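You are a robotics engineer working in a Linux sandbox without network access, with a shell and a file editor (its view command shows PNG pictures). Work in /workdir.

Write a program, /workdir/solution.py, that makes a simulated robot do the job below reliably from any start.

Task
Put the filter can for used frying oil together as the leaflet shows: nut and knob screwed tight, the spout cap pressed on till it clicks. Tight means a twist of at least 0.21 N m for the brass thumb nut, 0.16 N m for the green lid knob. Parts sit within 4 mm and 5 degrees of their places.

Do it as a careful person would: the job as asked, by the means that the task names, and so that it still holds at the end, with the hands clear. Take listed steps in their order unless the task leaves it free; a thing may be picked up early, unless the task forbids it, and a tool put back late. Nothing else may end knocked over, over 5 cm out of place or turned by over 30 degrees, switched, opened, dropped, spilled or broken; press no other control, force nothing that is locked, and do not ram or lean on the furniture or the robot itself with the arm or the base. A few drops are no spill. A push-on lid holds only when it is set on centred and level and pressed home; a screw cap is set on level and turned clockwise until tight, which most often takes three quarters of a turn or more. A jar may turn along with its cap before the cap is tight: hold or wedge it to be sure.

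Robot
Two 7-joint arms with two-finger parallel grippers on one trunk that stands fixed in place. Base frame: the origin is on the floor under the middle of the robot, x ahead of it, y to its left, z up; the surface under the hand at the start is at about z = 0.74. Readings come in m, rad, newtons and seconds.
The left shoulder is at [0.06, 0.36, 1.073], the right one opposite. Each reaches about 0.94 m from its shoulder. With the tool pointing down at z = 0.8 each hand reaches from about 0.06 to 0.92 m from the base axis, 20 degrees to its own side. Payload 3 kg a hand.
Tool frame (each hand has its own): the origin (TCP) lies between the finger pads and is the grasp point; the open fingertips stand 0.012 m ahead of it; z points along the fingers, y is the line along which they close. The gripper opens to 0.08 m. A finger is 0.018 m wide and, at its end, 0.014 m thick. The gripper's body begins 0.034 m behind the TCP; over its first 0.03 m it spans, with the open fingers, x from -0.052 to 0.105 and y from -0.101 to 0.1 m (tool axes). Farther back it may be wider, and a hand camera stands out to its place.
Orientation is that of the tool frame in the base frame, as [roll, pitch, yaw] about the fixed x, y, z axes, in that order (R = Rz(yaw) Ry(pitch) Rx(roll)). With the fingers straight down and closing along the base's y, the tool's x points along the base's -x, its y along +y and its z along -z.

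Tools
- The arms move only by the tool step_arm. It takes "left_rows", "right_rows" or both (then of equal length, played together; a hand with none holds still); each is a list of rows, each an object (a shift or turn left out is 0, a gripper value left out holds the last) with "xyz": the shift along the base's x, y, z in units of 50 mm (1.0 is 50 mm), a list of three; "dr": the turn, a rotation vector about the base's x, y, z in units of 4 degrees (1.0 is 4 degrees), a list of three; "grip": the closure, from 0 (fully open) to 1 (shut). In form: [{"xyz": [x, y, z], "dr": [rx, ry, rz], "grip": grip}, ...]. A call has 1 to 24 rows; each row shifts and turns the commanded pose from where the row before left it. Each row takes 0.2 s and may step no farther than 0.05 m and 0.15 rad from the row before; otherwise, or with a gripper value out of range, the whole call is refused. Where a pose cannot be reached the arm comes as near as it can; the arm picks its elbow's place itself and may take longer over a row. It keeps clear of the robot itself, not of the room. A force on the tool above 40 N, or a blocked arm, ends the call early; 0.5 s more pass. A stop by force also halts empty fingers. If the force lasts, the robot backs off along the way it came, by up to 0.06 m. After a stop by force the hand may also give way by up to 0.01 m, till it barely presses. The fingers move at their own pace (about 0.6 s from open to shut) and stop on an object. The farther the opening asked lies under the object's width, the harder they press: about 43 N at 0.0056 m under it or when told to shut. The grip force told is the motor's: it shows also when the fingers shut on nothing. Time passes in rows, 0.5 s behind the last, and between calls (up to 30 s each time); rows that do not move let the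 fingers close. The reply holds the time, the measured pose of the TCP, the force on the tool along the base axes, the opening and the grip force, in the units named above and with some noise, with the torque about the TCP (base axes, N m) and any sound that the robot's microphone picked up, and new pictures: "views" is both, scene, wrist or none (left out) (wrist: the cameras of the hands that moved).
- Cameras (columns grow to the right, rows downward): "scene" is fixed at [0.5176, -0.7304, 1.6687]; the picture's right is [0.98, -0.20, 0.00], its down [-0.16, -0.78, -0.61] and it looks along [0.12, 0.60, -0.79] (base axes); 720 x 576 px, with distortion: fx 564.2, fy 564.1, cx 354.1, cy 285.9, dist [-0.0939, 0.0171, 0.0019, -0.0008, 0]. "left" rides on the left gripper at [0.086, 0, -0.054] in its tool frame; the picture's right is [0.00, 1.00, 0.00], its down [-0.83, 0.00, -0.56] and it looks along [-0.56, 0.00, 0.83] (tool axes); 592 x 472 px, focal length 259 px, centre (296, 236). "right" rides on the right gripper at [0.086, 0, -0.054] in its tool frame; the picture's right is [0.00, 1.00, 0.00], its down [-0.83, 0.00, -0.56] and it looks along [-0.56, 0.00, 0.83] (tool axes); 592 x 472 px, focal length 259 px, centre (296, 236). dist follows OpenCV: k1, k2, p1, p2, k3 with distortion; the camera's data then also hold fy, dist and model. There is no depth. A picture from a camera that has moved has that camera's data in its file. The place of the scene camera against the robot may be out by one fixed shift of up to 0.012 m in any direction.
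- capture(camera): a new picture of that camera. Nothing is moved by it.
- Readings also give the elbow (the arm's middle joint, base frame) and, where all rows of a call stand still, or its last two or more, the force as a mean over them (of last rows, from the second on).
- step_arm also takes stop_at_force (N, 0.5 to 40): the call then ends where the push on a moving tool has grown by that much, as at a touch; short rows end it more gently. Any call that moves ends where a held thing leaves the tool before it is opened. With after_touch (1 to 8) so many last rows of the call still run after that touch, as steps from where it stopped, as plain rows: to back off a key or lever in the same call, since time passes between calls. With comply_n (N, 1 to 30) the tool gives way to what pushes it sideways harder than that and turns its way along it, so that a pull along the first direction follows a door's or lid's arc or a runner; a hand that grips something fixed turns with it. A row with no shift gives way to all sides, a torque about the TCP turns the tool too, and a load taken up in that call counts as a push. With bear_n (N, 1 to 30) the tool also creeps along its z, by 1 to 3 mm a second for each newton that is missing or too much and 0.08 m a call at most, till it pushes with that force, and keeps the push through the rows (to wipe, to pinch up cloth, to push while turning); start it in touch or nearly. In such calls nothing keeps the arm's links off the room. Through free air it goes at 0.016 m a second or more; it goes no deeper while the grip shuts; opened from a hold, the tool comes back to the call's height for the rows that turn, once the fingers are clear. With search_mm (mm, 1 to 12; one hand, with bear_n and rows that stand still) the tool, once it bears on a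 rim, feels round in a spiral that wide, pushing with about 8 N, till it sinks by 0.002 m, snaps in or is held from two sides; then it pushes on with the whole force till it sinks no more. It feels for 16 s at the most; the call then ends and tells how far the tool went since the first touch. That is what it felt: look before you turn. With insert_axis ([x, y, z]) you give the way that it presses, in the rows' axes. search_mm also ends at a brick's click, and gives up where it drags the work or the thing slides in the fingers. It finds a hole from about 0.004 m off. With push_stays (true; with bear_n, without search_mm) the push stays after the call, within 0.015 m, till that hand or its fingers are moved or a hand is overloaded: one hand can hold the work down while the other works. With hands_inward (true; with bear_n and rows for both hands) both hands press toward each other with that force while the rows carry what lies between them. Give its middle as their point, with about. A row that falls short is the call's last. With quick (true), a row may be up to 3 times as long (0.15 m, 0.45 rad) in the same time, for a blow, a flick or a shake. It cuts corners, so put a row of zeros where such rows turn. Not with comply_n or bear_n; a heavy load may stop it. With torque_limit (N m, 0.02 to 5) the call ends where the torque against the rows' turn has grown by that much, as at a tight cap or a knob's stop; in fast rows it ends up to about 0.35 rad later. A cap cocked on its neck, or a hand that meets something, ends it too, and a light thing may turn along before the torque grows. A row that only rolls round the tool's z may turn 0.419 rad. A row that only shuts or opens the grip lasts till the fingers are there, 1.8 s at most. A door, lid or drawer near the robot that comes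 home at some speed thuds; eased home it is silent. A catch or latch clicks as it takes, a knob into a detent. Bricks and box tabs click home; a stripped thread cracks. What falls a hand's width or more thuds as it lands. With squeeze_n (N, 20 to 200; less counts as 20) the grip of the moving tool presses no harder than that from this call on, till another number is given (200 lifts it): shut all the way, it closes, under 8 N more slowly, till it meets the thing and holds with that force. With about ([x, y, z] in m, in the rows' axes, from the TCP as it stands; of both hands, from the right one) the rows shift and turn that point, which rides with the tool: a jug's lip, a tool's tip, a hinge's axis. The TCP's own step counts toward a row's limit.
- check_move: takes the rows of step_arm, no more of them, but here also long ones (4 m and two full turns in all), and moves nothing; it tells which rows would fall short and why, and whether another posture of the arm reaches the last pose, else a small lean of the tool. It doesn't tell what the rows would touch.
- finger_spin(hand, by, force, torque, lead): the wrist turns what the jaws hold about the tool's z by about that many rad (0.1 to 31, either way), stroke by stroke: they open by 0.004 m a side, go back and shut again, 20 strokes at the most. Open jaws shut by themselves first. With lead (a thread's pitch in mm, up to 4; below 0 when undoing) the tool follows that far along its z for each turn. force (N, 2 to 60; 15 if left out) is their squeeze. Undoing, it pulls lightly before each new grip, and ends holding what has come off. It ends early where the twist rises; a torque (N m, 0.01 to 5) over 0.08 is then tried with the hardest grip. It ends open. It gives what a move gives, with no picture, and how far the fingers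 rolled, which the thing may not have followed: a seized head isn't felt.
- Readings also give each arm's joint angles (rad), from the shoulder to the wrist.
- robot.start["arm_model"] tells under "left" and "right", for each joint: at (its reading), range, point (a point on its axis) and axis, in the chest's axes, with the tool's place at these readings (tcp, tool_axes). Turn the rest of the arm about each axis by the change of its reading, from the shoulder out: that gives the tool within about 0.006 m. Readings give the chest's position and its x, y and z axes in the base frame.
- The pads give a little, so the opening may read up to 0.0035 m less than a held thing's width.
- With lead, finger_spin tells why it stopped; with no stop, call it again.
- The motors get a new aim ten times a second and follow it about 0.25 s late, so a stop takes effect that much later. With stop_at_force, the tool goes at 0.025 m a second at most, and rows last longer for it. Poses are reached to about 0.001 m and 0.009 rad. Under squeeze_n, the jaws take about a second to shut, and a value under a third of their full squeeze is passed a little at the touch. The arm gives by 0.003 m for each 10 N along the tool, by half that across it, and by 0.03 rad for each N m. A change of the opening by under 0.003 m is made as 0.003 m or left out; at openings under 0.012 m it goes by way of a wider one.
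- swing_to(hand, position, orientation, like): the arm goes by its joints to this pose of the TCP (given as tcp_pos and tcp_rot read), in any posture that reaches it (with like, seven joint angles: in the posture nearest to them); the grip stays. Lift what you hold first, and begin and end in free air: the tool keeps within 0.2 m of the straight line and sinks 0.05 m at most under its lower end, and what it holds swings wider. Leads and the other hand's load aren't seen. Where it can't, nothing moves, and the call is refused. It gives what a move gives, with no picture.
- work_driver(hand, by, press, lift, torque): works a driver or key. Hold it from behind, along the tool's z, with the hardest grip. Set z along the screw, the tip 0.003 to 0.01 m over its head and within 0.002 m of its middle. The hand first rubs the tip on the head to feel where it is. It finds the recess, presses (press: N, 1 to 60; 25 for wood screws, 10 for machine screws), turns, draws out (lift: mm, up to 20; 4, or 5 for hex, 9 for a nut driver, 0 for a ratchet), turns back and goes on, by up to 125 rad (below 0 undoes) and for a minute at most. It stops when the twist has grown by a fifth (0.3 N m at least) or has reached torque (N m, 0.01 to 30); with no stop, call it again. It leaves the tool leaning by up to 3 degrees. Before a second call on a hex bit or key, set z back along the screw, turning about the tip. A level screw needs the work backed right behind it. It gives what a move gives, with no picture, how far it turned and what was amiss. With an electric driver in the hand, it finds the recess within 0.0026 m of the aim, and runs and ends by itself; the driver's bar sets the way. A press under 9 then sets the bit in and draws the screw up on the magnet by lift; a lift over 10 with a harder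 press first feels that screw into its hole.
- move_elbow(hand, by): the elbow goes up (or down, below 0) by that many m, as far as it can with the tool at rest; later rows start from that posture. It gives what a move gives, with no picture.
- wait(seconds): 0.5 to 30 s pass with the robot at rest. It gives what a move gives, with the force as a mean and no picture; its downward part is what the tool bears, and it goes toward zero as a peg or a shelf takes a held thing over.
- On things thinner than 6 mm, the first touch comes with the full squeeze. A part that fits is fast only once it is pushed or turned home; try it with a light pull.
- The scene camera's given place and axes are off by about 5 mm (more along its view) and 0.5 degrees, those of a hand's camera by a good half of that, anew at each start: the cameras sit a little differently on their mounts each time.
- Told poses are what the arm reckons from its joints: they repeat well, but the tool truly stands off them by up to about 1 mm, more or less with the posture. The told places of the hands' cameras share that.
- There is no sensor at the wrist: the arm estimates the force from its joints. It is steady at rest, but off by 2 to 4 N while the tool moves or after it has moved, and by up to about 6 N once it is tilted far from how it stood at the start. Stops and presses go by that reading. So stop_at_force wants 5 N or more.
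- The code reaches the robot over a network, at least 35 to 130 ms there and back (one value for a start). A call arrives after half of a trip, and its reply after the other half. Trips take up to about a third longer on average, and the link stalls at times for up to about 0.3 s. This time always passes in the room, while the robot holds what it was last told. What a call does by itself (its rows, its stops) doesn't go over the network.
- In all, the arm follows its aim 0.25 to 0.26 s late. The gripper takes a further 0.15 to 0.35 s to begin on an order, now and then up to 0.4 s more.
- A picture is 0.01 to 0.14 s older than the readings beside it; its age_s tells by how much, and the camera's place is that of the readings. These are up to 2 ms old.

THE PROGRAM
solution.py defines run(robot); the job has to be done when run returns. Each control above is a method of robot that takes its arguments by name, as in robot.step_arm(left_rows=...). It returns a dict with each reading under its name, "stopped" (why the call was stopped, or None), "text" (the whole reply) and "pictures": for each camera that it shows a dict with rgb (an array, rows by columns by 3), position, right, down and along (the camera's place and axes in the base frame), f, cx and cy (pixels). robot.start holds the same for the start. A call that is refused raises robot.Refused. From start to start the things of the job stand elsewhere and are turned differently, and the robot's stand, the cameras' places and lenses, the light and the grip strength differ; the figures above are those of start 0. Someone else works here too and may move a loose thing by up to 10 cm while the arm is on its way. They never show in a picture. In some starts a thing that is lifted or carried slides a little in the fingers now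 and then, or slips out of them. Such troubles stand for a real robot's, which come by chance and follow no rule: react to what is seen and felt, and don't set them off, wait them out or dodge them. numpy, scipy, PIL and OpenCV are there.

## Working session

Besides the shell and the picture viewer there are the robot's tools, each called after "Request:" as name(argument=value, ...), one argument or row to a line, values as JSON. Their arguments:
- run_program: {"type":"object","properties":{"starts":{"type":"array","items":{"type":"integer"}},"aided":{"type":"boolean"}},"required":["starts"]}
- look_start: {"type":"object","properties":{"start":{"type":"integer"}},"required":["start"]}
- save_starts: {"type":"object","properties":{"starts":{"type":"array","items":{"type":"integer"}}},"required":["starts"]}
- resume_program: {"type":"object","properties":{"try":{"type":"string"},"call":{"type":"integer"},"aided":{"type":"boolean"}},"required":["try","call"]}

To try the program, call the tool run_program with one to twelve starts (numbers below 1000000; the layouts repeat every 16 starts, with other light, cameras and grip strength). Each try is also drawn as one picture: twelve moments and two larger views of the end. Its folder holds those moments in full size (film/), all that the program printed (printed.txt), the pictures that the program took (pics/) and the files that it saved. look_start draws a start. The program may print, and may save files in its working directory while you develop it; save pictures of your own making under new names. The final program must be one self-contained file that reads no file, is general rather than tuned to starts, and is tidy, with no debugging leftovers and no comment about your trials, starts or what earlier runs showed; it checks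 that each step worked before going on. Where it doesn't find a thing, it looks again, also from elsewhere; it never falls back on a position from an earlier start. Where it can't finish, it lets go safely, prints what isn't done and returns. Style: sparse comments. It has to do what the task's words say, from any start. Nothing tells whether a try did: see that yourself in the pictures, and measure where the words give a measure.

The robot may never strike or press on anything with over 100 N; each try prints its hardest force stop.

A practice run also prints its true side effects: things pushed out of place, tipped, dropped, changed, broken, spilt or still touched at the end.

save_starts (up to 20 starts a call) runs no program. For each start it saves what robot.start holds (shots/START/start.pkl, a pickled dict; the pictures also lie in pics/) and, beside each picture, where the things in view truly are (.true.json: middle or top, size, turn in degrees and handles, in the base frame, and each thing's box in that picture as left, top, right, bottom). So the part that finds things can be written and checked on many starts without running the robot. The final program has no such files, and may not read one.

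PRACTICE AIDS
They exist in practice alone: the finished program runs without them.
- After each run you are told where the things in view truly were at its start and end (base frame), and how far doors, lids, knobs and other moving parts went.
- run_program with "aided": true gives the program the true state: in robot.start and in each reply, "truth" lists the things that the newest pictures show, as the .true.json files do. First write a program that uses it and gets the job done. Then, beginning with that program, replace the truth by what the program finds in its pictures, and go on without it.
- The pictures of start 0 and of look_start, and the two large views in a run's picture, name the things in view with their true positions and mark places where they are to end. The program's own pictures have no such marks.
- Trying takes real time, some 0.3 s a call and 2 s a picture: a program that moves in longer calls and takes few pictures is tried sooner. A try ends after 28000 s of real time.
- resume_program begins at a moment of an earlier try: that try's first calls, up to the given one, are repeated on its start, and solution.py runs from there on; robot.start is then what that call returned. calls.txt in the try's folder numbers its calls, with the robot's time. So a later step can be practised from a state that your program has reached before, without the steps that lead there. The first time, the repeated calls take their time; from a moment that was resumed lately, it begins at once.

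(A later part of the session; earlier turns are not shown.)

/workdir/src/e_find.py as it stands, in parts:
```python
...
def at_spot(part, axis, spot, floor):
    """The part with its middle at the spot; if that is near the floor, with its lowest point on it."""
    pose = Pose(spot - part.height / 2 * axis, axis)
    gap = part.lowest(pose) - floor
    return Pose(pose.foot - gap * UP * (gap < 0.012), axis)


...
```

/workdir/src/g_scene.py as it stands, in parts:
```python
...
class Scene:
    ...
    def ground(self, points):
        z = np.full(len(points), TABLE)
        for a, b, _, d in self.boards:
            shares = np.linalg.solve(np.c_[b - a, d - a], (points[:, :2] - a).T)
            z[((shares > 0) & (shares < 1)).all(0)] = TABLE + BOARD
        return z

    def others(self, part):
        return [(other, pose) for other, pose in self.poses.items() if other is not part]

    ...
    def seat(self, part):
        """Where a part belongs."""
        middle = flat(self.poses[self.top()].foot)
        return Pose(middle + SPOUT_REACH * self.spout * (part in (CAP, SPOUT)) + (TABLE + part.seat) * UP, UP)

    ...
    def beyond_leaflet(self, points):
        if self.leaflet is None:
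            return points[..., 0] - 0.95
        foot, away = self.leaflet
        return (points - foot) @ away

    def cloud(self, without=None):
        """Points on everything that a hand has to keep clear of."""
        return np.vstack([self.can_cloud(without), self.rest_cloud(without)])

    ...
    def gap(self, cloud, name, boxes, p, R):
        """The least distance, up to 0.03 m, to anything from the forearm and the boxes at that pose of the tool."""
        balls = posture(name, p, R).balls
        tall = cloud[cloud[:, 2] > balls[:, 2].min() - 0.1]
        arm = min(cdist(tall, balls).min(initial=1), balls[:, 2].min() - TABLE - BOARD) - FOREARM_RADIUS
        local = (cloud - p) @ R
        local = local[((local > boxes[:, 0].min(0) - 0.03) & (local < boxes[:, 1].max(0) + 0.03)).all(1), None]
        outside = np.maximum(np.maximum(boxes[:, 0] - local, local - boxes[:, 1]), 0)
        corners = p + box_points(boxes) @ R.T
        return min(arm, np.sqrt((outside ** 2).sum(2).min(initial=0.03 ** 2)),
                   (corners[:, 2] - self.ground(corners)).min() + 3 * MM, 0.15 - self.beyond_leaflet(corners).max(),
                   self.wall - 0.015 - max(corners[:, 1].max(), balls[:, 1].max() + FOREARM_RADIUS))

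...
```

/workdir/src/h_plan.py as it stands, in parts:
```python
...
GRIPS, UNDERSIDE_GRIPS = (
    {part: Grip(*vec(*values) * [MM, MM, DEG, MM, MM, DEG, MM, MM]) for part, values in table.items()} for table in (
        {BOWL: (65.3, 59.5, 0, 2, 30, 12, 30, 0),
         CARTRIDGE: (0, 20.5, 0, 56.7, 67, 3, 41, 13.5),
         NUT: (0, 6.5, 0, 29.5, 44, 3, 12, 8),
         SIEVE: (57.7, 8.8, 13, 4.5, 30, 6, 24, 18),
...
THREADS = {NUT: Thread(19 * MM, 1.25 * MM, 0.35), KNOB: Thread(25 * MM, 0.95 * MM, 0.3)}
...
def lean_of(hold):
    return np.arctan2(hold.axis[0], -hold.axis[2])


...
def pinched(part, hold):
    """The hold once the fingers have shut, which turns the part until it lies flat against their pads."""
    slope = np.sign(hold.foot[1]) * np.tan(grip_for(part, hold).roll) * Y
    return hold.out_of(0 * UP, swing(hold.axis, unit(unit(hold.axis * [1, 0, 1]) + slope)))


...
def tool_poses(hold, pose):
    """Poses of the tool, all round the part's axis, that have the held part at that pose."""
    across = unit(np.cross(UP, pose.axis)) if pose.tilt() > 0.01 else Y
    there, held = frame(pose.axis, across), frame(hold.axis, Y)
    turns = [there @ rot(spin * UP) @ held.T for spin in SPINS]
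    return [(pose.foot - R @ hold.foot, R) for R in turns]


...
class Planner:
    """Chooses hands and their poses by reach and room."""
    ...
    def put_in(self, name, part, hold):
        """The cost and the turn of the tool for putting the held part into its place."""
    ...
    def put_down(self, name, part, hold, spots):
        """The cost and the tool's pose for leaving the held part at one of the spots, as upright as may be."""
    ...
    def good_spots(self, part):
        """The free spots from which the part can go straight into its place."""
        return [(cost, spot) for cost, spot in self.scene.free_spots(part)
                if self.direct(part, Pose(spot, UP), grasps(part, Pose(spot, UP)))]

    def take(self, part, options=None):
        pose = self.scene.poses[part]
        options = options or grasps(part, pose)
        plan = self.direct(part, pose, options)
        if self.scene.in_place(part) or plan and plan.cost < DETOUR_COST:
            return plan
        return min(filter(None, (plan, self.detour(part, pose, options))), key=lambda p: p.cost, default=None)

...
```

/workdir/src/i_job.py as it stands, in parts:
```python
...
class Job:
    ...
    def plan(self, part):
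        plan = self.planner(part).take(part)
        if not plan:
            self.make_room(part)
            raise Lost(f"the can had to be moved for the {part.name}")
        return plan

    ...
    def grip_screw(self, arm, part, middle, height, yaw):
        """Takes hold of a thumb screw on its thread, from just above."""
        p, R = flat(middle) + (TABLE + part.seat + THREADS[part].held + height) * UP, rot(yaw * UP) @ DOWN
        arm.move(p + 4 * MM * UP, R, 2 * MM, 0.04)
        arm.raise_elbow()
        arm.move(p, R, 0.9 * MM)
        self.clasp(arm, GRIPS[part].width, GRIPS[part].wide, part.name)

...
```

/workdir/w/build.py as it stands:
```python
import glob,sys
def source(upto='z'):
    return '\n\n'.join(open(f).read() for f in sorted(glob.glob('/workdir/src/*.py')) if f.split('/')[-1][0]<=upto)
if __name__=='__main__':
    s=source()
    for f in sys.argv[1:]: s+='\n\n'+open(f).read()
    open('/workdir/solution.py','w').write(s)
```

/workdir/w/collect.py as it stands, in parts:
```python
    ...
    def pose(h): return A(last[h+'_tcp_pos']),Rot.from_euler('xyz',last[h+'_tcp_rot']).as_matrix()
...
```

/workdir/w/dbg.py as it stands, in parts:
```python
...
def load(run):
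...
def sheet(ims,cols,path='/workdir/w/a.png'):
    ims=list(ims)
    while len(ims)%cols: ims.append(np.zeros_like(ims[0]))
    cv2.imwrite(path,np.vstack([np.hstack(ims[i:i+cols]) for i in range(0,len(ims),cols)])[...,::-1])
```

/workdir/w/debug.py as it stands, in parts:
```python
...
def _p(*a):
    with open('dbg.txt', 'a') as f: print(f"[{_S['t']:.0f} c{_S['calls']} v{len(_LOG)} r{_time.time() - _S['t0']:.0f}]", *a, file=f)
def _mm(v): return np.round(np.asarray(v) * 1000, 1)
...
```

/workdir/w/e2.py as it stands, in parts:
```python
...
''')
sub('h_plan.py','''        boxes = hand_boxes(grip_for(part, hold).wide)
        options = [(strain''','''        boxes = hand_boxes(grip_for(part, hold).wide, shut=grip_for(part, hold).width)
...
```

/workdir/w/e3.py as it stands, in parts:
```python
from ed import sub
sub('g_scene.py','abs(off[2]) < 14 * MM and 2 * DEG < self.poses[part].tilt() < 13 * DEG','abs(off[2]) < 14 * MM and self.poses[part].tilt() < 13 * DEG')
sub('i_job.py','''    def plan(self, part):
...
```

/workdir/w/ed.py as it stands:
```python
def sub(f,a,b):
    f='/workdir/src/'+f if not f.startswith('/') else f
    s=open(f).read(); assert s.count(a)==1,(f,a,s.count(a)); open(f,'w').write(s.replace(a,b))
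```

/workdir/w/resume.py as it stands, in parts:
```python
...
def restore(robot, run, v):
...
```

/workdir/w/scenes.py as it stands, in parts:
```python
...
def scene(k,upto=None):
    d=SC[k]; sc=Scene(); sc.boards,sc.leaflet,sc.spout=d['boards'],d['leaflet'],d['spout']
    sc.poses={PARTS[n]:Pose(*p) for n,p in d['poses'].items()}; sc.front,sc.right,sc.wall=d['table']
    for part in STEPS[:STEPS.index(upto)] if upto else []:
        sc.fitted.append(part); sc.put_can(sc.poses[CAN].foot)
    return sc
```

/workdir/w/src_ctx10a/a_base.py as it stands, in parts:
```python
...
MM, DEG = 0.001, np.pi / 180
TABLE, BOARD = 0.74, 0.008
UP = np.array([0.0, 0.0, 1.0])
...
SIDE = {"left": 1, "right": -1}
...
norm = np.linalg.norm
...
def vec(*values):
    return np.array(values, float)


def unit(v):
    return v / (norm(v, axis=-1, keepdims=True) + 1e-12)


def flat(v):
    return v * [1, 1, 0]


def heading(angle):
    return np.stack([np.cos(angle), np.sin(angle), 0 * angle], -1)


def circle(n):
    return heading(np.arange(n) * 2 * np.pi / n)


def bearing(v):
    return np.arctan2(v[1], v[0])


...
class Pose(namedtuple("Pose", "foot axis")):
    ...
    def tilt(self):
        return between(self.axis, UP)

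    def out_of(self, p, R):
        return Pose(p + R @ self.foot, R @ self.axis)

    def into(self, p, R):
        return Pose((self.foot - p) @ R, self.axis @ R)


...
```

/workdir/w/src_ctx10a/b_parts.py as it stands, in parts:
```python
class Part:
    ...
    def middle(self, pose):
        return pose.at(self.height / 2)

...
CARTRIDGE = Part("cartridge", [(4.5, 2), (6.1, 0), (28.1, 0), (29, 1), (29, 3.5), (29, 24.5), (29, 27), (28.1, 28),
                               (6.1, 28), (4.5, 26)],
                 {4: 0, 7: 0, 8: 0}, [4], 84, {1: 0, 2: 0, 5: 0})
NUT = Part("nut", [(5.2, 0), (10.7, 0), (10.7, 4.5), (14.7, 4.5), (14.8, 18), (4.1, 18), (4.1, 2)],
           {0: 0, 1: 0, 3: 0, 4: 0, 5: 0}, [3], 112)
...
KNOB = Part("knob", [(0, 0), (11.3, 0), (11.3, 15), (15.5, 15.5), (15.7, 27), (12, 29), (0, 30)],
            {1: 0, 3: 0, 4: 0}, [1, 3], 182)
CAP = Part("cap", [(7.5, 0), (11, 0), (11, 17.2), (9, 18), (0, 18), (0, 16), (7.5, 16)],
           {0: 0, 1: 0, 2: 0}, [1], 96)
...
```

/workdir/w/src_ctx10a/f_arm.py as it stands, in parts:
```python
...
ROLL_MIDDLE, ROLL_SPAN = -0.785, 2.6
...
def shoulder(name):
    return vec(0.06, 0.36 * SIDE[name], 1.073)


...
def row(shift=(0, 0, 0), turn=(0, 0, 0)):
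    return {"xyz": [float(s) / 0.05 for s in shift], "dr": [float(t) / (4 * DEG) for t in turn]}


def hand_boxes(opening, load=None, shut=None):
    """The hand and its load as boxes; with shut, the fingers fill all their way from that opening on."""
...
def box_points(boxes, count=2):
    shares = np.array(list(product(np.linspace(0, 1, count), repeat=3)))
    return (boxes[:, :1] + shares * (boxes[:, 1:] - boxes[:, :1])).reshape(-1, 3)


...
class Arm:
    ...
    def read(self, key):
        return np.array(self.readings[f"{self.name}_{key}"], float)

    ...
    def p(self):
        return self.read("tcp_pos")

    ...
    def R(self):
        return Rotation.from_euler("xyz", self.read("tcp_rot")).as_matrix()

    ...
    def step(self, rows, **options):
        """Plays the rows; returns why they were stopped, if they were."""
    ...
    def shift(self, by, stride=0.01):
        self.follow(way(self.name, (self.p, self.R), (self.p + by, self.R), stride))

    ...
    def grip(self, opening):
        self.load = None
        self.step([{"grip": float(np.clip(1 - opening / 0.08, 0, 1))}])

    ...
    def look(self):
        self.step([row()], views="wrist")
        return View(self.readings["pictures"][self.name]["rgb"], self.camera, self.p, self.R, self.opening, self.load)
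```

```bash
cd /workdir && cat w/dbg.py; python - <<'E'
import pickle,numpy as np
np.set_printoptions(precision=4,suppress=True,linewidth=220)
d=pickle.load(open('runs/043_start67/dbg.pkl','rb'))
for i,(t,n,tag,h) in enumerate(d['trace']):
    if 905<t<926 or 1030<t<1044 or 1460<t<1476: r=h['right']; print(i+1,round(t,1),n,r[:3],np.degrees(r[3:6]).round(1),'el',r[6:9],'F',r[16:19],'op',r[19])
print(d['log'][74]['truth']['knob'], d['boards'])
print(d['log'][119]['truth']['knob'])
d=pickle.load(open('runs/043_start66/dbg.pkl','rb'))
E
cut -c1-250 runs/043_start66/dbg.txt | grep -B6 -A6 "met something"; ls runs/043_start67/pics | sed -n 70,78p
```

```text
from off import *
import os
PARTS={p.name:p for p in STEPS+[CAN,SPOUT]}
def load(run):
    d=pickle.load(open(f'/workdir/runs/{run}/dbg.pkl','rb'))
    files=[f for f in sorted(glob.glob(f'/workdir/runs/{run}/pics/*.png'),key=lambda f:int(os.path.basename(f).split('_')[0])) if not os.path.basename(f).startswith('000')]
    if len(files)==len(d['log'])+1: files=files[1:]
    assert len(files)>=len(d['log']),(len(files),len(d['log']))
    files=files[:len(d['log'])]
    cams={}
    class L:
        def __len__(s): return len(files)
        def __getitem__(s,i):
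            e=d['log'][i]; rgb=cv2.imread(files[i])[...,::-1].copy(); h=e['hand']
            if h not in cams:
                cams[h]=Camera(dict(f=e['f'],cx=e['centre'][0]+.5,cy=e['centre'][1]+.5,rgb=rgb)); cams[h].shift,cams[h].grey=d['cams'][h]
            ld=e['load'] and Load(PARTS[e['load'][0]],Pose(*e['load'][1]),Pose(*e['load'][2]))
            v=View(rgb,cams[h],e['p'],e['R'],e['opening'],ld); v.rgb=rgb; v.e=e
            sc=Scene(); sc.boards,sc.leaflet,sc.spout=d['boards'],d['leaflet'],e['spout']; sc.poses={PARTS[k]:Pose(*p) for k,p in e['poses'].items()}; sc.fitted=[PARTS[k] for k in e['fitted']]; sc.front,sc.right,sc.wall=d.get('table',(.23,-.6,.6)); v.scene=sc
            return v
    return L(),d
def sheet(ims,cols,path='/workdir/w/a.png'):
    ims=list(ims)
    while len(ims)%cols: ims.append(np.zeros_like(ims[0]))
    cv2.imwrite(path,np.vstack([np.hstack(ims[i:i+cols]) for i in range(0,len(ims),cols)])[...,::-1])
443 906.0 step_arm [ 0.617  -0.1825  0.9167] [179.8 -48.6  92.7] el [ 0.248  -0.3399  1.339 ] F [ 0.3  0.3 -0.4] op 0.08
444 911.4 step_arm [ 0.6169 -0.1823  0.8013] [179.8 -48.6  92.8] el [ 0.3088 -0.336   1.283 ] F [ 0.  -0.8  1.2] op 0.08
445 912.5 step_arm [ 0.6167 -0.1822  0.792 ] [179.8 -48.6  92.7] el [ 0.3129 -0.3358  1.2781] F [-1.4  0.3  1.4] op 0.08
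446 913.9 step_arm [ 0.6168 -0.1823  0.7917] [-179.9  -48.8   92.5] el [ 0.3139 -0.336   1.277 ] F [ 0.3 -0.2  0.5] op 0.0461
447 914.6 step_arm [ 0.6169 -0.1823  0.7917] [-179.9  -48.8   92.5] el [ 0.3139 -0.336   1.277 ] F [ 0.4 -0.1  0.6] op 0.0461
448 915.6 step_arm [ 0.617  -0.1697  0.7774] [179.8 -51.6  92.9] el [ 0.3241 -0.3329  1.2639] F [-1.4 -1.7 -0.5] op 0.0461
449 916.4 step_arm [ 0.6167 -0.1678  0.7769] [179.9 -51.6  92.8] el [ 0.324  -0.333   1.2631] F [-0.6 -0.9 -0.7] op 0.0461
450 917.2 step_arm [ 0.6175 -0.1686  0.7774] [-179.5  -51.3   92.3] el [ 0.3239 -0.332   1.263 ] F [ 0.1 -0.3 -1. ] op 0.0461
451 918.1 step_arm [ 0.6169 -0.1692  0.7772] [179.4 -51.2  93.6] el [ 0.3239 -0.3329  1.2639] F [ 0.2  0.5 -1.4] op 0.0461
452 921.0 step_arm [ 0.6161 -0.1471  0.7604] [179.7 -51.2  93.3] el [ 0.331  -0.324   1.2508] F [ 0.2 -1.3  1.3] op 0.0461
453 922.6 step_arm [ 0.6182 -0.1863  0.7912] [179.7 -51.2  93.3] el [ 0.317  -0.3402  1.273 ] F [-0.2  0.1 -0.8] op 0.0461
486 1030.7 step_arm [ 0.6191 -0.1835  0.801 ] [-179.7  -49.6   93.6] el [ 0.313  -0.3441  1.2791] F [ 1.5 -0.2  0.4] op 0.08
487 1031.7 step_arm [ 0.619  -0.183   0.7916] [-179.6  -49.6   93.5] el [ 0.3171 -0.3439  1.273 ] F [-0.8  1.   1.3] op 0.08
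488 1032.9 step_arm [ 0.619  -0.183   0.7918] [-179.6  -49.6   93.5] el [ 0.3171 -0.3439  1.273 ] F [-0.8  1.4  1. ] op 0.0461
489 1033.7 step_arm [ 0.619  -0.183   0.7918] [-179.6  -49.6   93.5] el [ 0.3171 -0.3439  1.273 ] F [-0.7  1.3  1. ] op 0.0461
490 1034.8 step_arm [ 0.6174 -0.1691  0.7763] [179.3 -51.8  93.6] el [ 0.3263 -0.3442  1.262 ] F [ 0.8 -0.4  0. ] op 0.0461
491 1035.6 step_arm [ 0.6165 -0.1687  0.7771] [179.8 -52.2  93.2] el [ 0.3263 -0.3442  1.262 ] F [ 0.4 -0.9 -0.6] op 0.0461
492 1036.4 step_arm [ 0.6165 -0.1686  0.7759] [-179.5  -51.9   92.1] el [ 0.3259 -0.343   1.2622] F [ 0.2 -0.5 -0.4] op 0.0461
493 1037.2 step_arm [ 0.6172 -0.1679  0.7771] [179.3 -51.8  93.6] el [ 0.3251 -0.3431  1.263 ] F [ 0.1  0.  -0.3] op 0.0461
494 1039.8 step_arm [ 0.6166 -0.1486  0.7612] [179.4 -51.7  93.5] el [ 0.3331 -0.336   1.2509] F [ 0.2 -0.5  1.9] op 0.0461
495 1041.5 step_arm [ 0.6184 -0.189   0.7919] [179.3 -51.8  93.5] el [ 0.3179 -0.3508  1.273 ] F [0.7 1.5 0.3] op 0.0461
654 1461.7 step_arm [ 0.6181 -0.1823  0.7955] [179.8 -49.1  92.8] el [ 0.3171 -0.385   1.273 ] F [-0.2 -0.9  2.3] op 0.08
655 1462.5 step_arm [ 0.6183 -0.1821  0.7905] [179.8 -49.1  92.8] el [ 0.319  -0.385   1.2699] F [1.  0.4 1.7] op 0.08
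656 1463.9 step_arm [ 0.6183 -0.1822  0.7903] [179.8 -49.1  92.8] el [ 0.319  -0.385   1.2699] F [0.7 0.2 2.6] op 0.0461
657 1464.8 step_arm [ 0.6183 -0.1822  0.7903] [179.8 -49.1  92.8] el [ 0.319  -0.385   1.2699] F [0.8 0.2 2.5] op 0.0461
658 1465.9 step_arm [ 0.6173 -0.1684  0.7774] [-179.7  -51.1   92.5] el [ 0.3279 -0.3859  1.257 ] F [-0.1  0.1 -0.2] op 0.0461
659 1468.8 step_arm [ 0.616  -0.146   0.7604] [-179.7  -51.1   92.5] el [ 0.3379 -0.378   1.243 ] F [-0.4 -1.5  1.1] op 0.0461
660 1469.6 step_arm [ 0.6168 -0.1458  0.7599] [-179.9  -50.8   92.4] el [ 0.338  -0.3769  1.243 ] F [ 1.  -1.6  2.5] op 0.0461
661 1470.4 step_arm [ 0.6161 -0.1458  0.7597] [179.8 -50.8  93.2] el [ 0.338  -0.3769  1.243 ] F [ 1.2 -1.6  6. ] op 0.0461
662 1471.2 step_arm [ 0.6163 -0.1458  0.7599] [-180.   -50.9   92.9] el [ 0.338  -0.3769  1.243 ] F [-0.4 -3.2  6.7] op 0.0461
663 1472.0 step_arm [ 0.6164 -0.1457  0.7597] [-180.   -50.7   92.9] el [ 0.338  -0.3769  1.243 ] F [-1.2 -3.2  8.9] op 0.0461
664 1473.7 step_arm [ 0.6164 -0.1456  0.7595] [-179.8  -50.6   92.8] el [ 0.3382 -0.3761  1.2431] F [-1.3 -3.5  8.6] op 0.0307
665 1474.5 step_arm [ 0.6164 -0.1456  0.7595] [-179.8  -50.6   92.8] el [ 0.3382 -0.3761  1.2431] F [-1.4 -3.5  8.6] op 0.0307
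{'name': 'green lid knob', 'centre': [0.615, -0.136, 0.755], 'size': [0.032, 0.032, 0.03], 'yaw': 20.0, 'tilt': 78, 'foot_top_z': [0.73, 0.78]} [array([[ 0.5595, -0.3803],
       [ 0.5466, -0.1803],
       [ 0.8469, -0.1609],
       [ 0.8598, -0.3609]]), array([[0.8574, 0.1121],
       [0.5587, 0.1157],
       [0.5608, 0.285 ],
       [0.8595, 0.2814]])]
{'name': 'green lid knob', 'centre': [0.615, -0.136, 0.755], 'size': [0.032, 0.032, 0.03], 'yaw': 20.0, 'tilt': 78, 'foot_top_z': [0.73, 0.78]}
[809 c395 v62 r936]   FITTED lid [ 1.1 -1.3 -0.5] 0
[809 c395 v62 r936] PICK KNOB
[836 c407 v64 r958]   loose err [-0.2  0.3  1. ] tilt 76.1/76 q [0.62, 0.61]
[836 c407 v64 r959]   plan right lean -20 cost 13.7
[844 c409 v64 r963]   elbow right [ 271. -456. 1303.]
[849 c412 v65 r966]   loose err [-0.2  0.7  0.8] tilt 78.2/76 q [0.62, 0.58, 0.57]
[855 c416 v65 r970] !! Lost the fingers met something on their way to the knob ['fit_part', 'pick', 'close_in', '__init__'] op 24.8
[855 c416 v65 r970] SURVEY 
[902 c441 v71 r1005]   spout 93 93.0
[902 c441 v71 r1028]    0.73 lid err [-1.6 -0.   0.5] tilt 0.0/0 | cap err [-0.2  0.1  1.6] tilt 94.3/89 | knob err [-0.1 -0.5 -1.5] tilt 75.9/76
[902 c441 v71 r1028] PICK KNOB
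[941 c449 v73 r1055]   loose err [-0.2  0.6  0.9] tilt 76.1/76 q [0.63, 0.6]
[941 c449 v73 r1058]   plan right lean -20 cost 13.7
186_right.png
191_right.json
191_right.png
202_right.json
202_right.png
205_right.json
205_right.png
207_right.json
207_right.png
```

```bash
cd /workdir/w && python - <<'E'
from dbg import *
np.set_printoptions(precision=4,suppress=True,linewidth=220)
V,d=load('043_start67')
v=V[75]; sc=v.scene; pose=sc.poses[KNOB]; print(pose, sc.boards[0])
from scipy.spatial.transform import Rotation as Ro
r=d['trace'][451][3]['right']; p=r[:3]; R=Ro.from_euler('xyz',r[3:6]).as_matrix()
B=hand_boxes(.046)
for b in B:
    c=p+box_points(b[None])@R.T; g=c[:,2]-sc.ground(c); print((b*1000).round().ravel(), (g.min()*1000).round(1), c[g.argmin()])
print('knob in tool',pose.into(p,R), KNOB.middle(pose.into(p,R)))
V2,d2=load('043_start66')
for i,(t,n,tag,h) in enumerate(d2['trace']):
    if 848<t<857 or 941<t<975: r=h['right']; print(i+1,round(t,1),n,r[:3],np.degrees(r[3:6]).round(1),'el',r[6:9],'F',r[16:19],'op',r[19])
r=d2['trace'][414][3]['right']; p=r[:3]; R=Ro.from_euler('xyz',r[3:6]).as_matrix(); sc=V2[65].scene
for b in B:
    c=p+box_points(b[None])@R.T; g=c[:,2]-sc.ground(c); print((b*1000).round().ravel(), (g.min()*1000).round(1), c[g.argmin()])
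sheet([V[74].rgb,V[75].rgb,V2[64].rgb,V2[65].rgb],2)
E
```

```text
Pose(foot=array([ 0.6149, -0.1218,  0.7531]), axis=array([ 0.0475, -0.9877,  0.1493])) [[ 0.5595 -0.3803]
 [ 0.5466 -0.1803]
 [ 0.8469 -0.1609]
 [ 0.8598 -0.3609]]
[-10.  22. -10.  10.  38.  12.] 5.2 [ 0.6385 -0.1428  0.7452]
[-11.  30. -14.  11.  44.  -5.] 15.1 [ 0.6466 -0.1563  0.7551]
[-11.  34. -21.  11.  48. -12.] 19.5 [ 0.6509 -0.1615  0.7595]
[-12.  31. -40.  12.  50. -18.] 22.4 [ 0.6482 -0.167   0.7624]
[-10. -38. -10.  10. -22.  12.] 5.0 [ 0.5775 -0.146   0.745 ]
[-11. -44. -14.  11. -30.  -5.] 14.8 [ 0.5723 -0.1602  0.7548]
[-11. -48. -21.  11. -34. -12.] 19.2 [ 0.5685 -0.1659  0.7592]
[-12. -50. -40.  12. -31. -18.] 22.1 [ 0.5678 -0.1712  0.7621]
[ -22. -101.  -60.   22.  101.  -34.] 16.9 [ 0.7191 -0.182   0.7649]
[ -32. -103. -115.   32.  103.  -50.] 19.1 [ 0.7221 -0.2006  0.7671]
[-52. -18. -85. -25.  18. -46.] 0.6 [ 0.6018 -0.2164  0.7486]
[ 25. -10. -95.  75.  10. -60.] 69.4 [ 0.6076 -0.1787  0.8174]
[ 72. -20. -90. 113.  20. -48.] 106.5 [ 0.5954 -0.1405  0.8465]
[ -75.  -75. -160.   75.   75. -122.] 30.6 [ 0.6984 -0.285   0.7786]
[ -55.  -55. -290.   55.   55. -105.] 35.1 [ 0.5672 -0.2661  0.7831]
knob in tool Pose(foot=array([0.0102, 0.0001, 0.0243]), axis=array([-0.5029, -0.0042, -0.8643])) [0.0026 0.     0.0113]
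412 848.6 step_arm [ 0.5007 -0.5111  0.7867] [179.2 -56.1  91.4] el [ 0.2959 -0.4629  1.2749] F [-0.2  0.7  2.3] op 0.0459
413 849.8 step_arm [ 0.4995 -0.4948  0.7747] [-179.9  -58.3   90.4] el [ 0.3019 -0.463   1.2669] F [-1.1  1.6  0.9] op 0.0459
414 850.6 step_arm [ 0.5001 -0.4948  0.7748] [-180.   -58.2   90.4] el [ 0.3019 -0.463   1.2669] F [-0.8  1.5  0.8] op 0.0459
415 853.7 step_arm [ 0.5006 -0.4711  0.7603] [-180.   -58.1   90.5] el [ 0.307  -0.4559  1.2641] F [-1.6  0.5  2.5] op 0.0459
416 855.2 step_arm [ 0.5007 -0.5136  0.7873] [-180.   -58.2   90.5] el [ 0.2971 -0.4691  1.2699] F [-0.8  1.8 -0.9] op 0.0459
449 941.2 step_arm [ 0.5321 -0.4628  0.8319] [-161.3  -16.7  117.3] el [ 0.27   -0.3559  1.323 ] F [-0.1 -2.4  0.9] op 0.0799
450 948.9 step_arm [ 0.5001 -0.5116  0.8324] [-179.7  -56.3   90.3] el [ 0.2729 -0.456   1.302 ] F [-0.3  1.9 -0.9] op 0.0799
451 949.8 move_elbow [ 0.5001 -0.5115  0.8324] [-179.7  -56.2   90.3] el [ 0.2731 -0.455   1.3021] F [-0.3  2.  -0.8] op 0.0799
452 952.3 step_arm [ 0.5003 -0.5108  0.7875] [-179.7  -56.2   90.3] el [ 0.294  -0.464   1.2749] F [-1.5  0.6  0.7] op 0.0799
453 953.5 step_arm [ 0.4998 -0.5107  0.787 ] [-179.7  -56.2   90.3] el [ 0.294  -0.464   1.2749] F [-1.4  0.8  0.5] op 0.0459
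454 954.3 step_arm [ 0.4999 -0.5107  0.7871] [-179.7  -56.2   90.3] el [ 0.294  -0.464   1.2749] F [-1.5  0.7  0.5] op 0.0459
455 955.5 step_arm [ 0.4999 -0.4937  0.7756] [179.9 -57.3  90.7] el [ 0.2991 -0.4622  1.27  ] F [-0.2  0.9 -0.3] op 0.0459
456 956.2 step_arm [ 0.5005 -0.495   0.7746] [180.  -57.2  90.1] el [ 0.2991 -0.463   1.2699] F [ 0.2  2.4 -0.6] op 0.0459
457 957.0 step_arm [ 0.4998 -0.494   0.7756] [180.  -57.2  90.6] el [ 0.2989 -0.462   1.2712] F [-0.6  1.9 -0.9] op 0.0459
458 957.8 step_arm [ 0.4998 -0.4941  0.7755] [180.  -57.2  90.6] el [ 0.2991 -0.4618  1.27  ] F [-0.5  1.9 -0.9] op 0.0459
459 960.4 step_arm [ 0.5004 -0.4694  0.7594] [-180.   -57.2   90.7] el [ 0.306 -0.456  1.266] F [-0.6  0.   1.7] op 0.0459
460 961.1 step_arm [ 0.4993 -0.4688  0.7592] [-180.   -57.1   90.2] el [ 0.305  -0.4551  1.267 ] F [-0.8 -0.1  0.7] op 0.0459
461 961.9 step_arm [ 0.4999 -0.4693  0.7589] [-180.   -56.9   90.1] el [ 0.305  -0.4551  1.267 ] F [-2.6  1.5  3.9] op 0.0459
462 962.7 step_arm [ 0.4999 -0.4695  0.7593] [180.  -57.3  90.4] el [ 0.3051 -0.4561  1.266 ] F [-2.3  1.2  2.4] op 0.0459
463 963.5 step_arm [ 0.5001 -0.4695  0.7592] [180.  -57.1  90.3] el [ 0.3051 -0.4561  1.266 ] F [-3.3  0.3  3.4] op 0.0459
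464 965.3 step_arm [ 0.5007 -0.4694  0.7597] [180.  -57.4  90.2] el [ 0.3051 -0.4561  1.266 ] F [-4.   0.   4.2] op 0.0308
465 966.1 step_arm [ 0.5007 -0.4694  0.7597] [180.  -57.4  90.2] el [ 0.3051 -0.4561  1.266 ] F [-4.1  0.1  4.3] op 0.0308
466 968.3 step_arm [ 0.5002 -0.4692  0.7927] [179.7 -57.9  90.7] el [ 0.2888 -0.4519  1.287 ] F [-0.6  0.6 -1.6] op 0.0308
467 969.1 step_arm [ 0.5003 -0.4692  0.7927] [179.7 -57.9  90.7] el [ 0.2888 -0.4519  1.287 ] F [-0.6  0.5 -1.5] op 0.0308
[-10.  22. -10.  10.  38.  12.] 5.5 [ 0.5231 -0.466   0.7455]
[-11.  30. -14.  11.  44.  -5.] 13.6 [ 0.5307 -0.4809  0.7536]
[-11.  34. -21.  11.  48. -12.] 17.3 [ 0.5347 -0.4868  0.7573]
[-12.  31. -40.  12.  50. -18.] 19.6 [ 0.5318 -0.4925  0.7596]
[-10. -38. -10.  10. -22.  12.] 5.5 [ 0.4621 -0.4665  0.7455]
[-11. -44. -14.  11. -30.  -5.] 13.6 [ 0.4562 -0.4815  0.7536]
[-11. -48. -21.  11. -34. -12.] 17.3 [ 0.4522 -0.4875  0.7573]
[-12. -50. -40.  12. -31. -18.] 19.6 [ 0.4513 -0.4931  0.7596]
[ -22. -101.  -60.   22.  101.  -34.] 19.6 [ 0.3999 -0.5124  0.7596]
[ -32. -103. -115.   32.  103.  -50.] 19.5 [ 0.3981 -0.5313  0.7595]
[-52. -18. -85. -25.  18. -46.] 0.5 [ 0.4831 -0.5378  0.7405]
[ 25. -10. -95.  75.  10. -60.] 73.2 [ 0.4909 -0.5089  0.8132]
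[ 72. -20. -90. 113.  20. -48.] 106.8 [ 0.4806 -0.474   0.8468]
[ -75.  -75. -160.   75.   75. -122.] 21.1 [ 0.4267 -0.6149  0.7611]
[ -55.  -55. -290.   55.   55. -105.] 29.1 [ 0.4465 -0.5897  0.7691]
```

View /workdir/w/a.png

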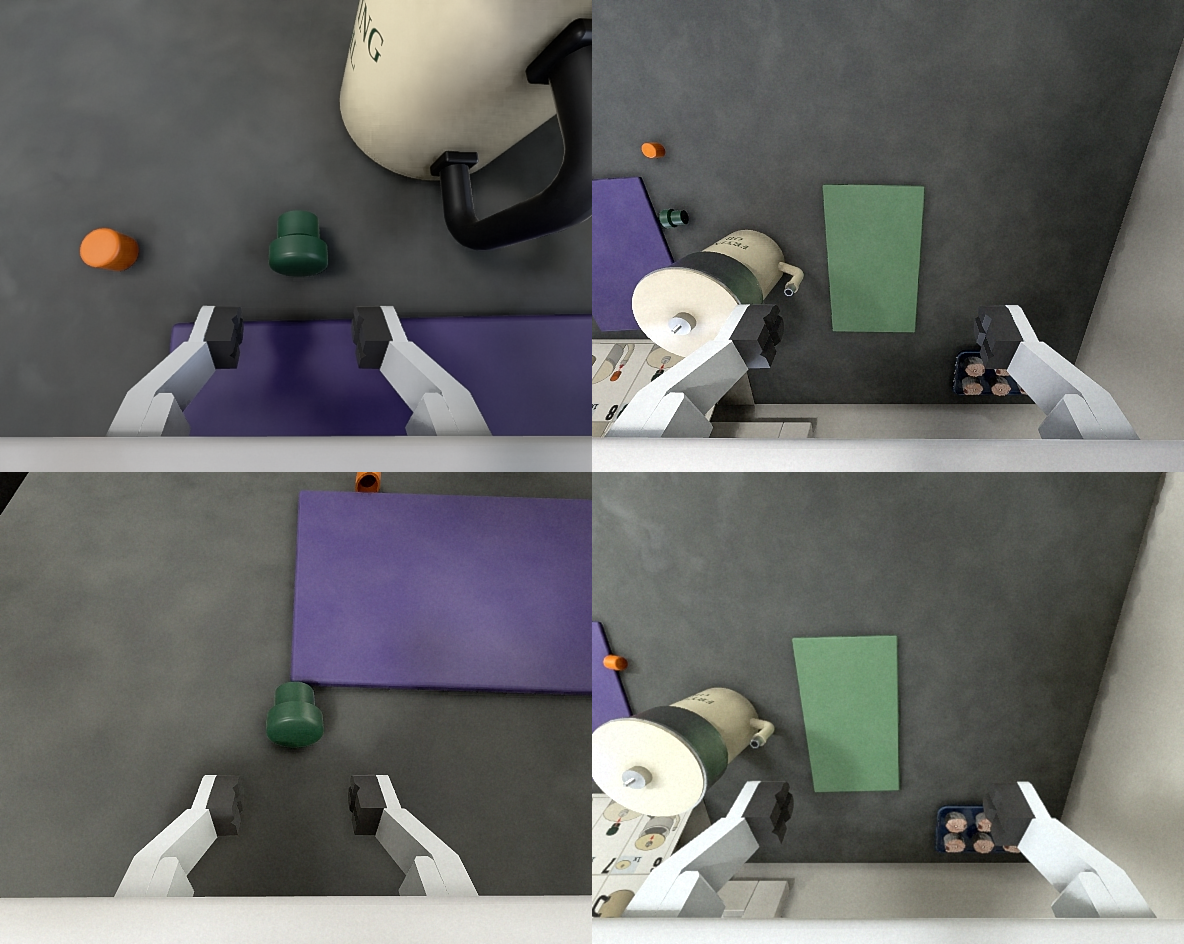

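```bash
cd /workdir/w && cat t6.py | head -40; cat scenes.py; cat mc.py | head -60
```

```text
from t5 import *
import itertools
class FakeJob(Job):
    def __init__(s,sc): s.scene=sc; s.arms={}; s.fastened=set(sc.fitted)&{NUT,KNOB,CAP}
only=sys.argv[2:] 
for name,views,T,sc in itertools.islice(sets(),int(sys.argv[1]),None,2):
    if name[:3]>'027' or only and not any(o in name for o in only): continue
    if ' v' in name and name[4:] not in ('start0 v0','start0 v11','start0 v72','start0 v101','start1 v17','start11 v16','start11 v27','start11 v46','start11 v62','start13 v40','start2 v66','start4 v49','start6 v17','start6 v29','start9 v22','start9 v67') and not name.endswith(' v0'): continue
    if sc is None:
        sc=Scene(); b=[find_board(views,c) for c in ("purple board","green board")]; sc.boards=[x for x in b if x is not None]; sc.leaflet=find_leaflet(views)
    sc.poses={}
    wanted=next((p for p in STEPS if p not in sc.fitted),KNOB); j=FakeJob(sc); t0=time.time()
    r=j.identify(views); out=[]
    for p in [sc.top()]+[p for p in STEPS if p not in sc.fitted]:
        if p not in sc.poses: out.append(p.name.upper()+' MISSING'); continue
        if p not in T: out.append(p.name+' ?'); continue
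        e=norm(p.middle(sc.poses[p])-T[p]['centre'])*1000; dt=sc.poses[p].tilt()/DEG-T[p]['tilt']
        if e>4 or abs(dt)>6: out.append(f"{p.name} {e:.0f}mm {sc.poses[p].tilt()/DEG:.0f}/{T[p]['tilt']}")
    print(name,wanted.name,round(r,2),'leaf',sc.leaflet and np.round(sc.leaflet[0][:2],2),' | '.join(out),round(time.time()-t0),'s',flush=True)
from off import *
import os
def build():
    out={}
    for f in RUNS:
        V,T,cams,q=loadrun(f)
        sc=Scene(); views=V['survey']+V['park']
        sc.boards=[find_board(views,c) for c in ("purple board","green board")]; sc.leaflet=find_leaflet(views)
        for part,t in T.items():
            sc.poses[part]=settle(part,np.array(t['centre']),V.get(part,views),sc.ground)[1]
        sc.spout=find_spout(flat(sc.poses[CAN].foot)+TABLE*UP,views,sc.others(None))
        out[int(f.split('/')[-2][9:])]=dict(boards=sc.boards,leaflet=sc.leaflet,spout=sc.spout,poses={k.name:tuple(v) for k,v in sc.poses.items()})
    pickle.dump(out,open('/workdir/w/scenes.pkl','wb'))
if not os.path.exists('/workdir/w/scenes.pkl'): build()
PARTS={p.name:p for p in STEPS+[CAN,SPOUT]}
SC=pickle.load(open('/workdir/w/scenes.pkl','rb'))
def scene(k,upto=None):
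    d=SC[k]; sc=Scene(); sc.boards,sc.leaflet,sc.spout=d['boards'],d['leaflet'],d['spout']
    sc.poses={PARTS[n]:Pose(*p) for n,p in d['poses'].items()}; sc.front,sc.right,sc.wall=d['table']
    for part in STEPS[:STEPS.index(upto)] if upto else []:
        sc.fitted.append(part); sc.put_can(sc.poses[CAN].foot)
    return sc
from scenes import *
class FA:
    def __init__(s,name): s.name=name; s.opening=.08; s.load=None; s.R=DOWN; s.camera=Camera(dict(f=259,cx=296,cy=236,rgb=np.zeros((472,592,3))))
def moved(k,part,seed):
    rng=np.random.default_rng(seed)
    for _ in range(200):
        sc=scene(k,part); d=heading(rng.uniform(0,2*np.pi))*rng.uniform(.06,.1); turn=rot(rng.uniform(-.25,.25)*UP)
        can=rng.random()<.35
        if can:
            sc.spout=turn@sc.spout; sc.shift_can(d); sc.put_can(sc.poses[CAN].foot)
            if cKDTree(flat(sc.rest_cloud())).query(flat(sc.can_cloud()))[0].min()<.004: continue
            if sc.ground(sc.poses[CAN].foot[None])[0]>TABLE: continue
        else:
            ps=sc.poses[part]; m=part.middle(ps)+d; axis=turn@ps.axis if ps.tilt()>.5 else UP
            g=sc.ground(m+part.radius*circle(16))
            if np.ptp(g) and part.small: continue
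            ps=Pose(m-axis*part.height/2,axis); ps=Pose(ps.foot+(g.max()-part.lowest(ps))*UP,axis); sc.poses[part]=ps
            c=sc.cloud(part); c=c[(c[:,2]>TABLE+.0065)&(c[:,2]<.86)]
            if norm(flat(c-m),axis=1).min()<part.radius+.006 or m[0]<sc.front+part.radius or sc.beyond_leaflet(m)>-part.radius and abs(m[1]-sc.leaflet[0][1])<.27: continue
            if any(norm(flat(o.foot-m))<q.radius for q,o in sc.others(part)): continue
        return sc,('can' if can else 'self')+str(np.round(d[:2]*100))
    return None,''
def solve(sc,part):
    s=''
    for n in range(5):
        pl=Planner(sc,sc.cloud(part)); plan=pl.take(part)
        if not plan:
            sh=Planner(sc,sc.cloud()).freeing_shift(part)
            s+=f' SLIDE{sh}'
            if sh is None: return s+' FAIL'
            sc.shift_can(sh); continue
        s+=f' {plan.name[0]}{lean_of(plan.hold)/DEG:.0f} c{plan.cost:.1f}'
        if Planner(sc,sc.cloud()).vantage(FA(plan.name),part,sc.poses[part],[],TABLE+.06,.55) is None: s+=' NOVIEW'
        hold=pinched(part,plan.hold)
        if pl.put_in(plan.name,part,hold)[1] is not None:
            if part is CAP and Planner(sc,sc.cloud(part)).slide(0*UP,[OTHER[plan.name]]) is None: s+=' NOHANDLE FAIL'
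            return s
        c,(p,R)=pl.put_down(plan.name,part,hold,pl.good_spots(part)); ps=hold.out_of(p,R); spot=flat(part.middle(ps)); spot=spot+sc.ground(spot[None])[0]*UP
        s+=f' >{ps.tilt()/DEG:.0f}@{spot[:2]}'; sc.poses[part]=Pose(spot,UP)
    return s+' FAIL'
if __name__=='__main__':
    for seed in range(int(sys.argv[1]),int(sys.argv[2]),2):
        k,part=seed//2%16,STEPS[seed%7]
        sc,what=moved(k,part,seed)
        if sc is None: continue
        t0=time.process_time(); m=part.middle(sc.poses[part]); c=sc.poses[CAN].foot.copy()
        print(seed,'L',k,part.name,what,m[:2],int(sc.poses[part].tilt()/DEG),'can',c[:2],'|',solve(sc,part),f'{time.process_time()-t0:.0f}s',flush=True)
```

```bash
cd /workdir/w && cat > mc2.py <<'E'
from mc import *
def lying(seed):
    rng=np.random.default_rng(seed); part=[CARTRIDGE,NUT,KNOB,CAP][seed%4]; sc=scene(seed//4%16,part)
    for _ in range(200):
        m=vec(rng.uniform(.42,.75),rng.uniform(-.35,.3),0)
        g=sc.ground(m+(part.radius+.005)*circle(16)); c=sc.cloud(part); c=c[c[:,2]>TABLE+.0065]
        if np.ptp(g) or norm(flat(c-m),axis=1).min()<part.radius+.02 or any(norm(flat(o.foot-m))<q.radius for q,o in sc.others(part)): continue
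        way=heading(rng.uniform(0,2*np.pi))
        axis=-UP if part is not CARTRIDGE and rng.random()<.5 else unit(way+.25*UP*(part is KNOB))
        sc.poses[part]=at_spot(part,axis,m+TABLE*UP,g[0]); return sc,part
for seed in range(int(sys.argv[1]),int(sys.argv[2]),1):
    sc,part=lying(seed); pose=sc.poses[part]; t0=time.process_time()
    pl=Planner(sc,sc.cloud(part)); plan=pl.take(part); s='NONE'
    if plan:
        hold=pinched(part,plan.hold); s=f'{plan.name[0]}{lean_of(plan.hold)/DEG:.0f} c{plan.cost:.0f}'
        if pl.put_in(plan.name,part,hold)[1] is None:
            c,(p,R)=pl.put_down(plan.name,part,hold,pl.good_spots(part)); s+=f' >{hold.out_of(p,R).tilt()/DEG:.0f}'
    print(seed,part.name[:4],int(pose.tilt()/DEG),s,flush=True)
E
timeout 280 python mc2.py 0 24 > m2a0.txt & timeout 280 python mc2.py 24 48 > m2a1.txt; wait
python - <<'E'
from ed import sub
sub('g_scene.py','''        corners = p + box_points(boxes) @ R.T
        return min(arm, np.sqrt((outside ** 2).sum(2).min(initial=0.03 ** 2)),
                   (corners[:, 2] - self.ground(corners)).min() + 3 * MM, 0.15 - self.beyond_leaflet(corners).max(),
''','''        corners, fingers = p + box_points(boxes) @ R.T, box_points(boxes)[:, 2] > -0.03
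        return min(arm, np.sqrt((outside ** 2).sum(2).min(initial=0.03 ** 2)),
                   (corners[:, 2] - self.ground(corners) + 3 * MM * fingers).min(),
                   0.15 - self.beyond_leaflet(corners).max(),
''')
E
timeout 280 python mc2.py 0 24 > m2b0.txt & timeout 280 python mc2.py 24 48 > m2b1.txt; wait
paste <(cat m2a0.txt m2a1.txt) <(cat m2b0.txt m2b1.txt) | column -t -s$'\t'
```

```text
bash: column: command not found
```

```bash
cd /workdir/w && paste <(cat m2a0.txt m2a1.txt) <(cat m2b0.txt m2b1.txt | cut -d' ' -f4-)
```

```text
0 cart 90 r-75 c26 >37	r-75 c26 >37
1 nut 180 NONE	NONE
2 knob 180 NONE	NONE
3 cap 90 r-40 c19 >10	r-40 c19 >10
4 cart 90 r80 c24 >17	r80 c24 >22
5 nut 180 NONE	l-30 c14 >0
6 knob 75 l80 c24 >17	NONE
24 cart 90 l-25 c13 >0	r-30 c15 >0
25 nut 180 NONE	NONE
26 knob 75 r-30 c15 >0	l-65 c22 >30
27 cap 180 NONE	NONE
28 cart 90 l-65 c21 >30	l-25 c14 >0
29 nut 180 NONE	NONE
30 knob 75 l-20 c13 >0	r-30 c14 >0
31 cap 180 NONE	
32 cart 90 r-25 c13 >0	
```

```bash
cd /workdir/w && python - <<'E'
from ed import sub
sub('h_plan.py','if pose.tilt() > 0.01 else Y','if norm(pose.axis[:2]) > 0.01 else Y')
E
cat off.py | head -12; cp ../src/g_scene.py g_new.py
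(timeout 270 python mc2.py 0 40 > m2b0.txt &) ; sleep 8; sed -i 's/+ 3 \* MM \* fingers/+ 3 * MM/' ../src/g_scene.py; (timeout 262 python mc2.py 0 40 > m2a0.txt &); sleep 8; cp g_new.py ../src/g_scene.py; sleep 260; paste m2a0.txt m2b0.txt
```

```text
import sys,glob,pickle,time
sys.path.insert(0,'/workdir/w')
from build import source
from mont import mont
exec(compile(source(),'sol','exec'))
np.set_printoptions(precision=2,suppress=True,linewidth=220)
NAMES={'cream oil can':CAN,'filter bowl':BOWL,'filter cartridge':CARTRIDGE,'mesh sieve':SIEVE,'oil can lid':LID,'brass thumb nut':NUT,'green lid knob':KNOB,'spout cap':CAP}
def mkview(r,h,cam):
    v=View(r['pictures'][h]['rgb'],cam,np.array(r[h+'_tcp_pos']),Rotation.from_euler('xyz',r[h+'_tcp_rot']).as_matrix(),r[h+'_opening'] or -.00205); v.rgb=r['pictures'][h]['rgb']; return v
def loadrun(f):
    log=pickle.load(open(f,'rb')); cams={h:Camera(log[0][1]['pictures'][h]) for h in SIDE}; V={}; T={}
    for tag,r in log:
0 cart 90 r-75 c26 >37	0 cart 90 r-75 c26 >37
1 nut 180 l-130 c41 >97	1 nut 180 l-130 c42 >102
2 knob 180 r-125 c40 >92	2 knob 180 r-130 c41 >102
3 cap 90 r-40 c19 >10	3 cap 90 r-40 c19 >10
4 cart 90 r80 c24 >17	4 cart 90 r80 c24 >22
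5 nut 180 r-120 c41 >92	5 nut 180 r-120 c42 >92
6 knob 75 l80 c24 >17	6 knob 75 l80 c24 >22
7 cap 180 l-125 c41 >97	7 cap 180 l-130 c42 >102
8 cart 90 l55 c17 >0	8 cart 90 l55 c18 >0
9 nut 180 l-130 c42 >97	9 nut 180 l-130 c42 >102
10 knob 180 r-135 c42 >107	10 knob 180 r-135 c42 >107
11 cap 180 l-130 c42 >102	11 cap 180 l-130 c42 >102
12 cart 90 l-25 c14 >0	12 cart 90 l-25 c14 >0
13 nut 180 l-130 c42 >97	13 nut 180 l-130 c42 >102
14 knob 75 l-20 c14 >0	14 knob 75 l-25 c14 >0
15 cap 180 l-125 c41 >97	15 cap 180 l-130 c42 >102
16 cart 90 l-30 c19 >0	16 cart 90 l-35 c19 >5
17 nut 180 r155 c44 >102	17 nut 180 r155 c44 >102
18 knob 75 r-20 c14 >0	18 knob 75 r-25 c14 >0
19 cap 180 l-120 c39 >92	19 cap 180 l-125 c40 >97
20 cart 90 r80 c23 >17	20 cart 90 r80 c23 >22
21 nut 90 r-40 c18 >10	21 nut 90 r-40 c18 >10
22 knob 75 r65 c21 >5	22 knob 75 r65 c21 >10
23 cap 90 r60 c26 >10	23 cap 90 r65 c28 >15
24 cart 90 l-25 c13 >0	24 cart 90 l-30 c14 >0
25 nut 180 r-130 c42 >97	25 nut 180 r-130 c42 >102
26 knob 75 r-30 c15 >0	26 knob 75 r-30 c15 >0
27 cap 180 r-125 c41 >97	27 cap 180 r-130 c42 >102
28 cart 90 l-65 c21 >30	28 cart 90 l-65 c22 >30
29 nut 180 r-130 c41 >97	29 nut 180 r-130 c42 >102
30 knob 75 l-20 c13 >0	30 knob 75 l-25 c14 >0
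	31 cap 180 r-125 c40 >97
	32 cart 90 r-30 c14 >0
	33 nut 180 r-130 c42 >102
	34 knob 75 l-25 c17 >0
	35 cap 90 r90 c27 >37
```

```bash
cd /workdir/w && cat > x.py <<'E'
@resumed
def run(robot):
    job = restore(robot, '043_start62', 27)
    arm = job.arms['right']; arm.load = None; part = NUT
    foot = job.scene.seat(NUT).foot; thread = THREADS[NUT]
    straight = bearing(foot - shoulder(arm.name)) + SIDE[arm.name] * ROLL_MIDDLE
    first = True
    for P, count, angle in [(12, 21, 12), (12, 21, 12), (12, 10, 7), (12, 10, 7), (13, 21, 12), (13, 10, 7), (13, 10, 7), (14, 21, 12), (14, 10, 7), (14, 10, 7), (12, 21, 12), (10, 21, 12), (10, 10, 7), (8, 10, 7), (16, 10, 7), (16, 10, 7)]:
        if not first: job.grip_screw(arm, part, foot, 0, straight + (0.63 if count == 10 else 2.2))
        first = False
        T0 = arm.read('ft_torque')[2]; F = arm.read('grip_force'); z0 = arm.p[2]
        st = arm.step([row()] * 3 + [row(turn=-angle * DEG * UP)] * count, torque_limit=.35, bear_n=P)
        T1, F1, p1, op = arm.read('ft_torque')[2], arm.read('contact_force'), arm.p, arm.opening
        arm.grip(GRIPS[part].wide)
        T2 = arm.read('ft_torque')[2]
        _p(P, count, 'F', F, 'z0', _mm(z0), 'p', _mm(p1 - flat(foot)), 'op', _mm(op), 'T0 T1 T2', T0, T1, T2, 'twist', round(T1 - T2, 3), 'Fz', round(F1[2] - arm.read('contact_force')[2], 1), (st or '')[:60])
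        arm.shift(0.012 * UP)
    arm.shift(.05 * UP); arm.look(); _p(_T)
E
cd .. && python w/build.py w/debug.py w/resume.py w/x.py
```

```text
(no output)
```

Request:
resume_program(
  try="043_start62",
  call=201,
  aided=true,
)

```text
start 62: the program ran to its end; ended at 647 s after 103 calls; force stops 0; side effects: none; picture: runs/044_start62/film.png
truly, at the start (base frame, m): cream oil can middle [0.681, -0.036, 0.795], turned -96.0 degrees; filter bowl middle [0.823, 0.28, 0.788], turned -91.0 degrees; filter cartridge middle [0.464, -0.153, 0.754], turned -4.0 degrees; mesh sieve middle [0.748, -0.262, 0.761], turned -164.0 degrees; oil can lid middle [0.572, 0.196, 0.766], turned -91.0 degrees; brass thumb nut middle [0.585, -0.333, 0.757], turned 90.0 degrees; green lid knob middle [0.632, -0.431, 0.755], turned -94.0 degrees; spout cap middle [0.815, -0.373, 0.757], turned 6.0 degrees; purple drying board middle [0.705, -0.278, 0.744], turned -90.0 degrees; green drying board middle [0.681, 0.213, 0.744], turned -82.0 degrees; filter can leaflet middle [0.98, -0.298, 0.873], turned -90.0 degrees
truly, at the end (base frame, m): cream oil can middle [0.679, -0.039, 0.795], turned -114.0 degrees; filter bowl middle [0.68, -0.039, 0.86], turned -134.0 degrees; filter cartridge middle [0.679, -0.039, 0.838], turned -32.0 degrees; mesh sieve middle [0.748, -0.262, 0.761], turned -165.0 degrees; oil can lid middle [0.572, 0.196, 0.766], turned -91.0 degrees; brass thumb nut middle [0.68, -0.039, 0.861], turned -171.0 degrees; green lid knob middle [0.632, -0.431, 0.755], turned -94.0 degrees; spout cap middle [0.815, -0.373, 0.757], turned 6.0 degrees; green drying board middle [0.681, 0.213, 0.744], turned -82.0 degrees; purple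 drying board middle [0.705, -0.278, 0.744], turned -90.0 degrees; filter can leaflet middle [0.98, -0.298, 0.873], turned -90.0 degrees
```

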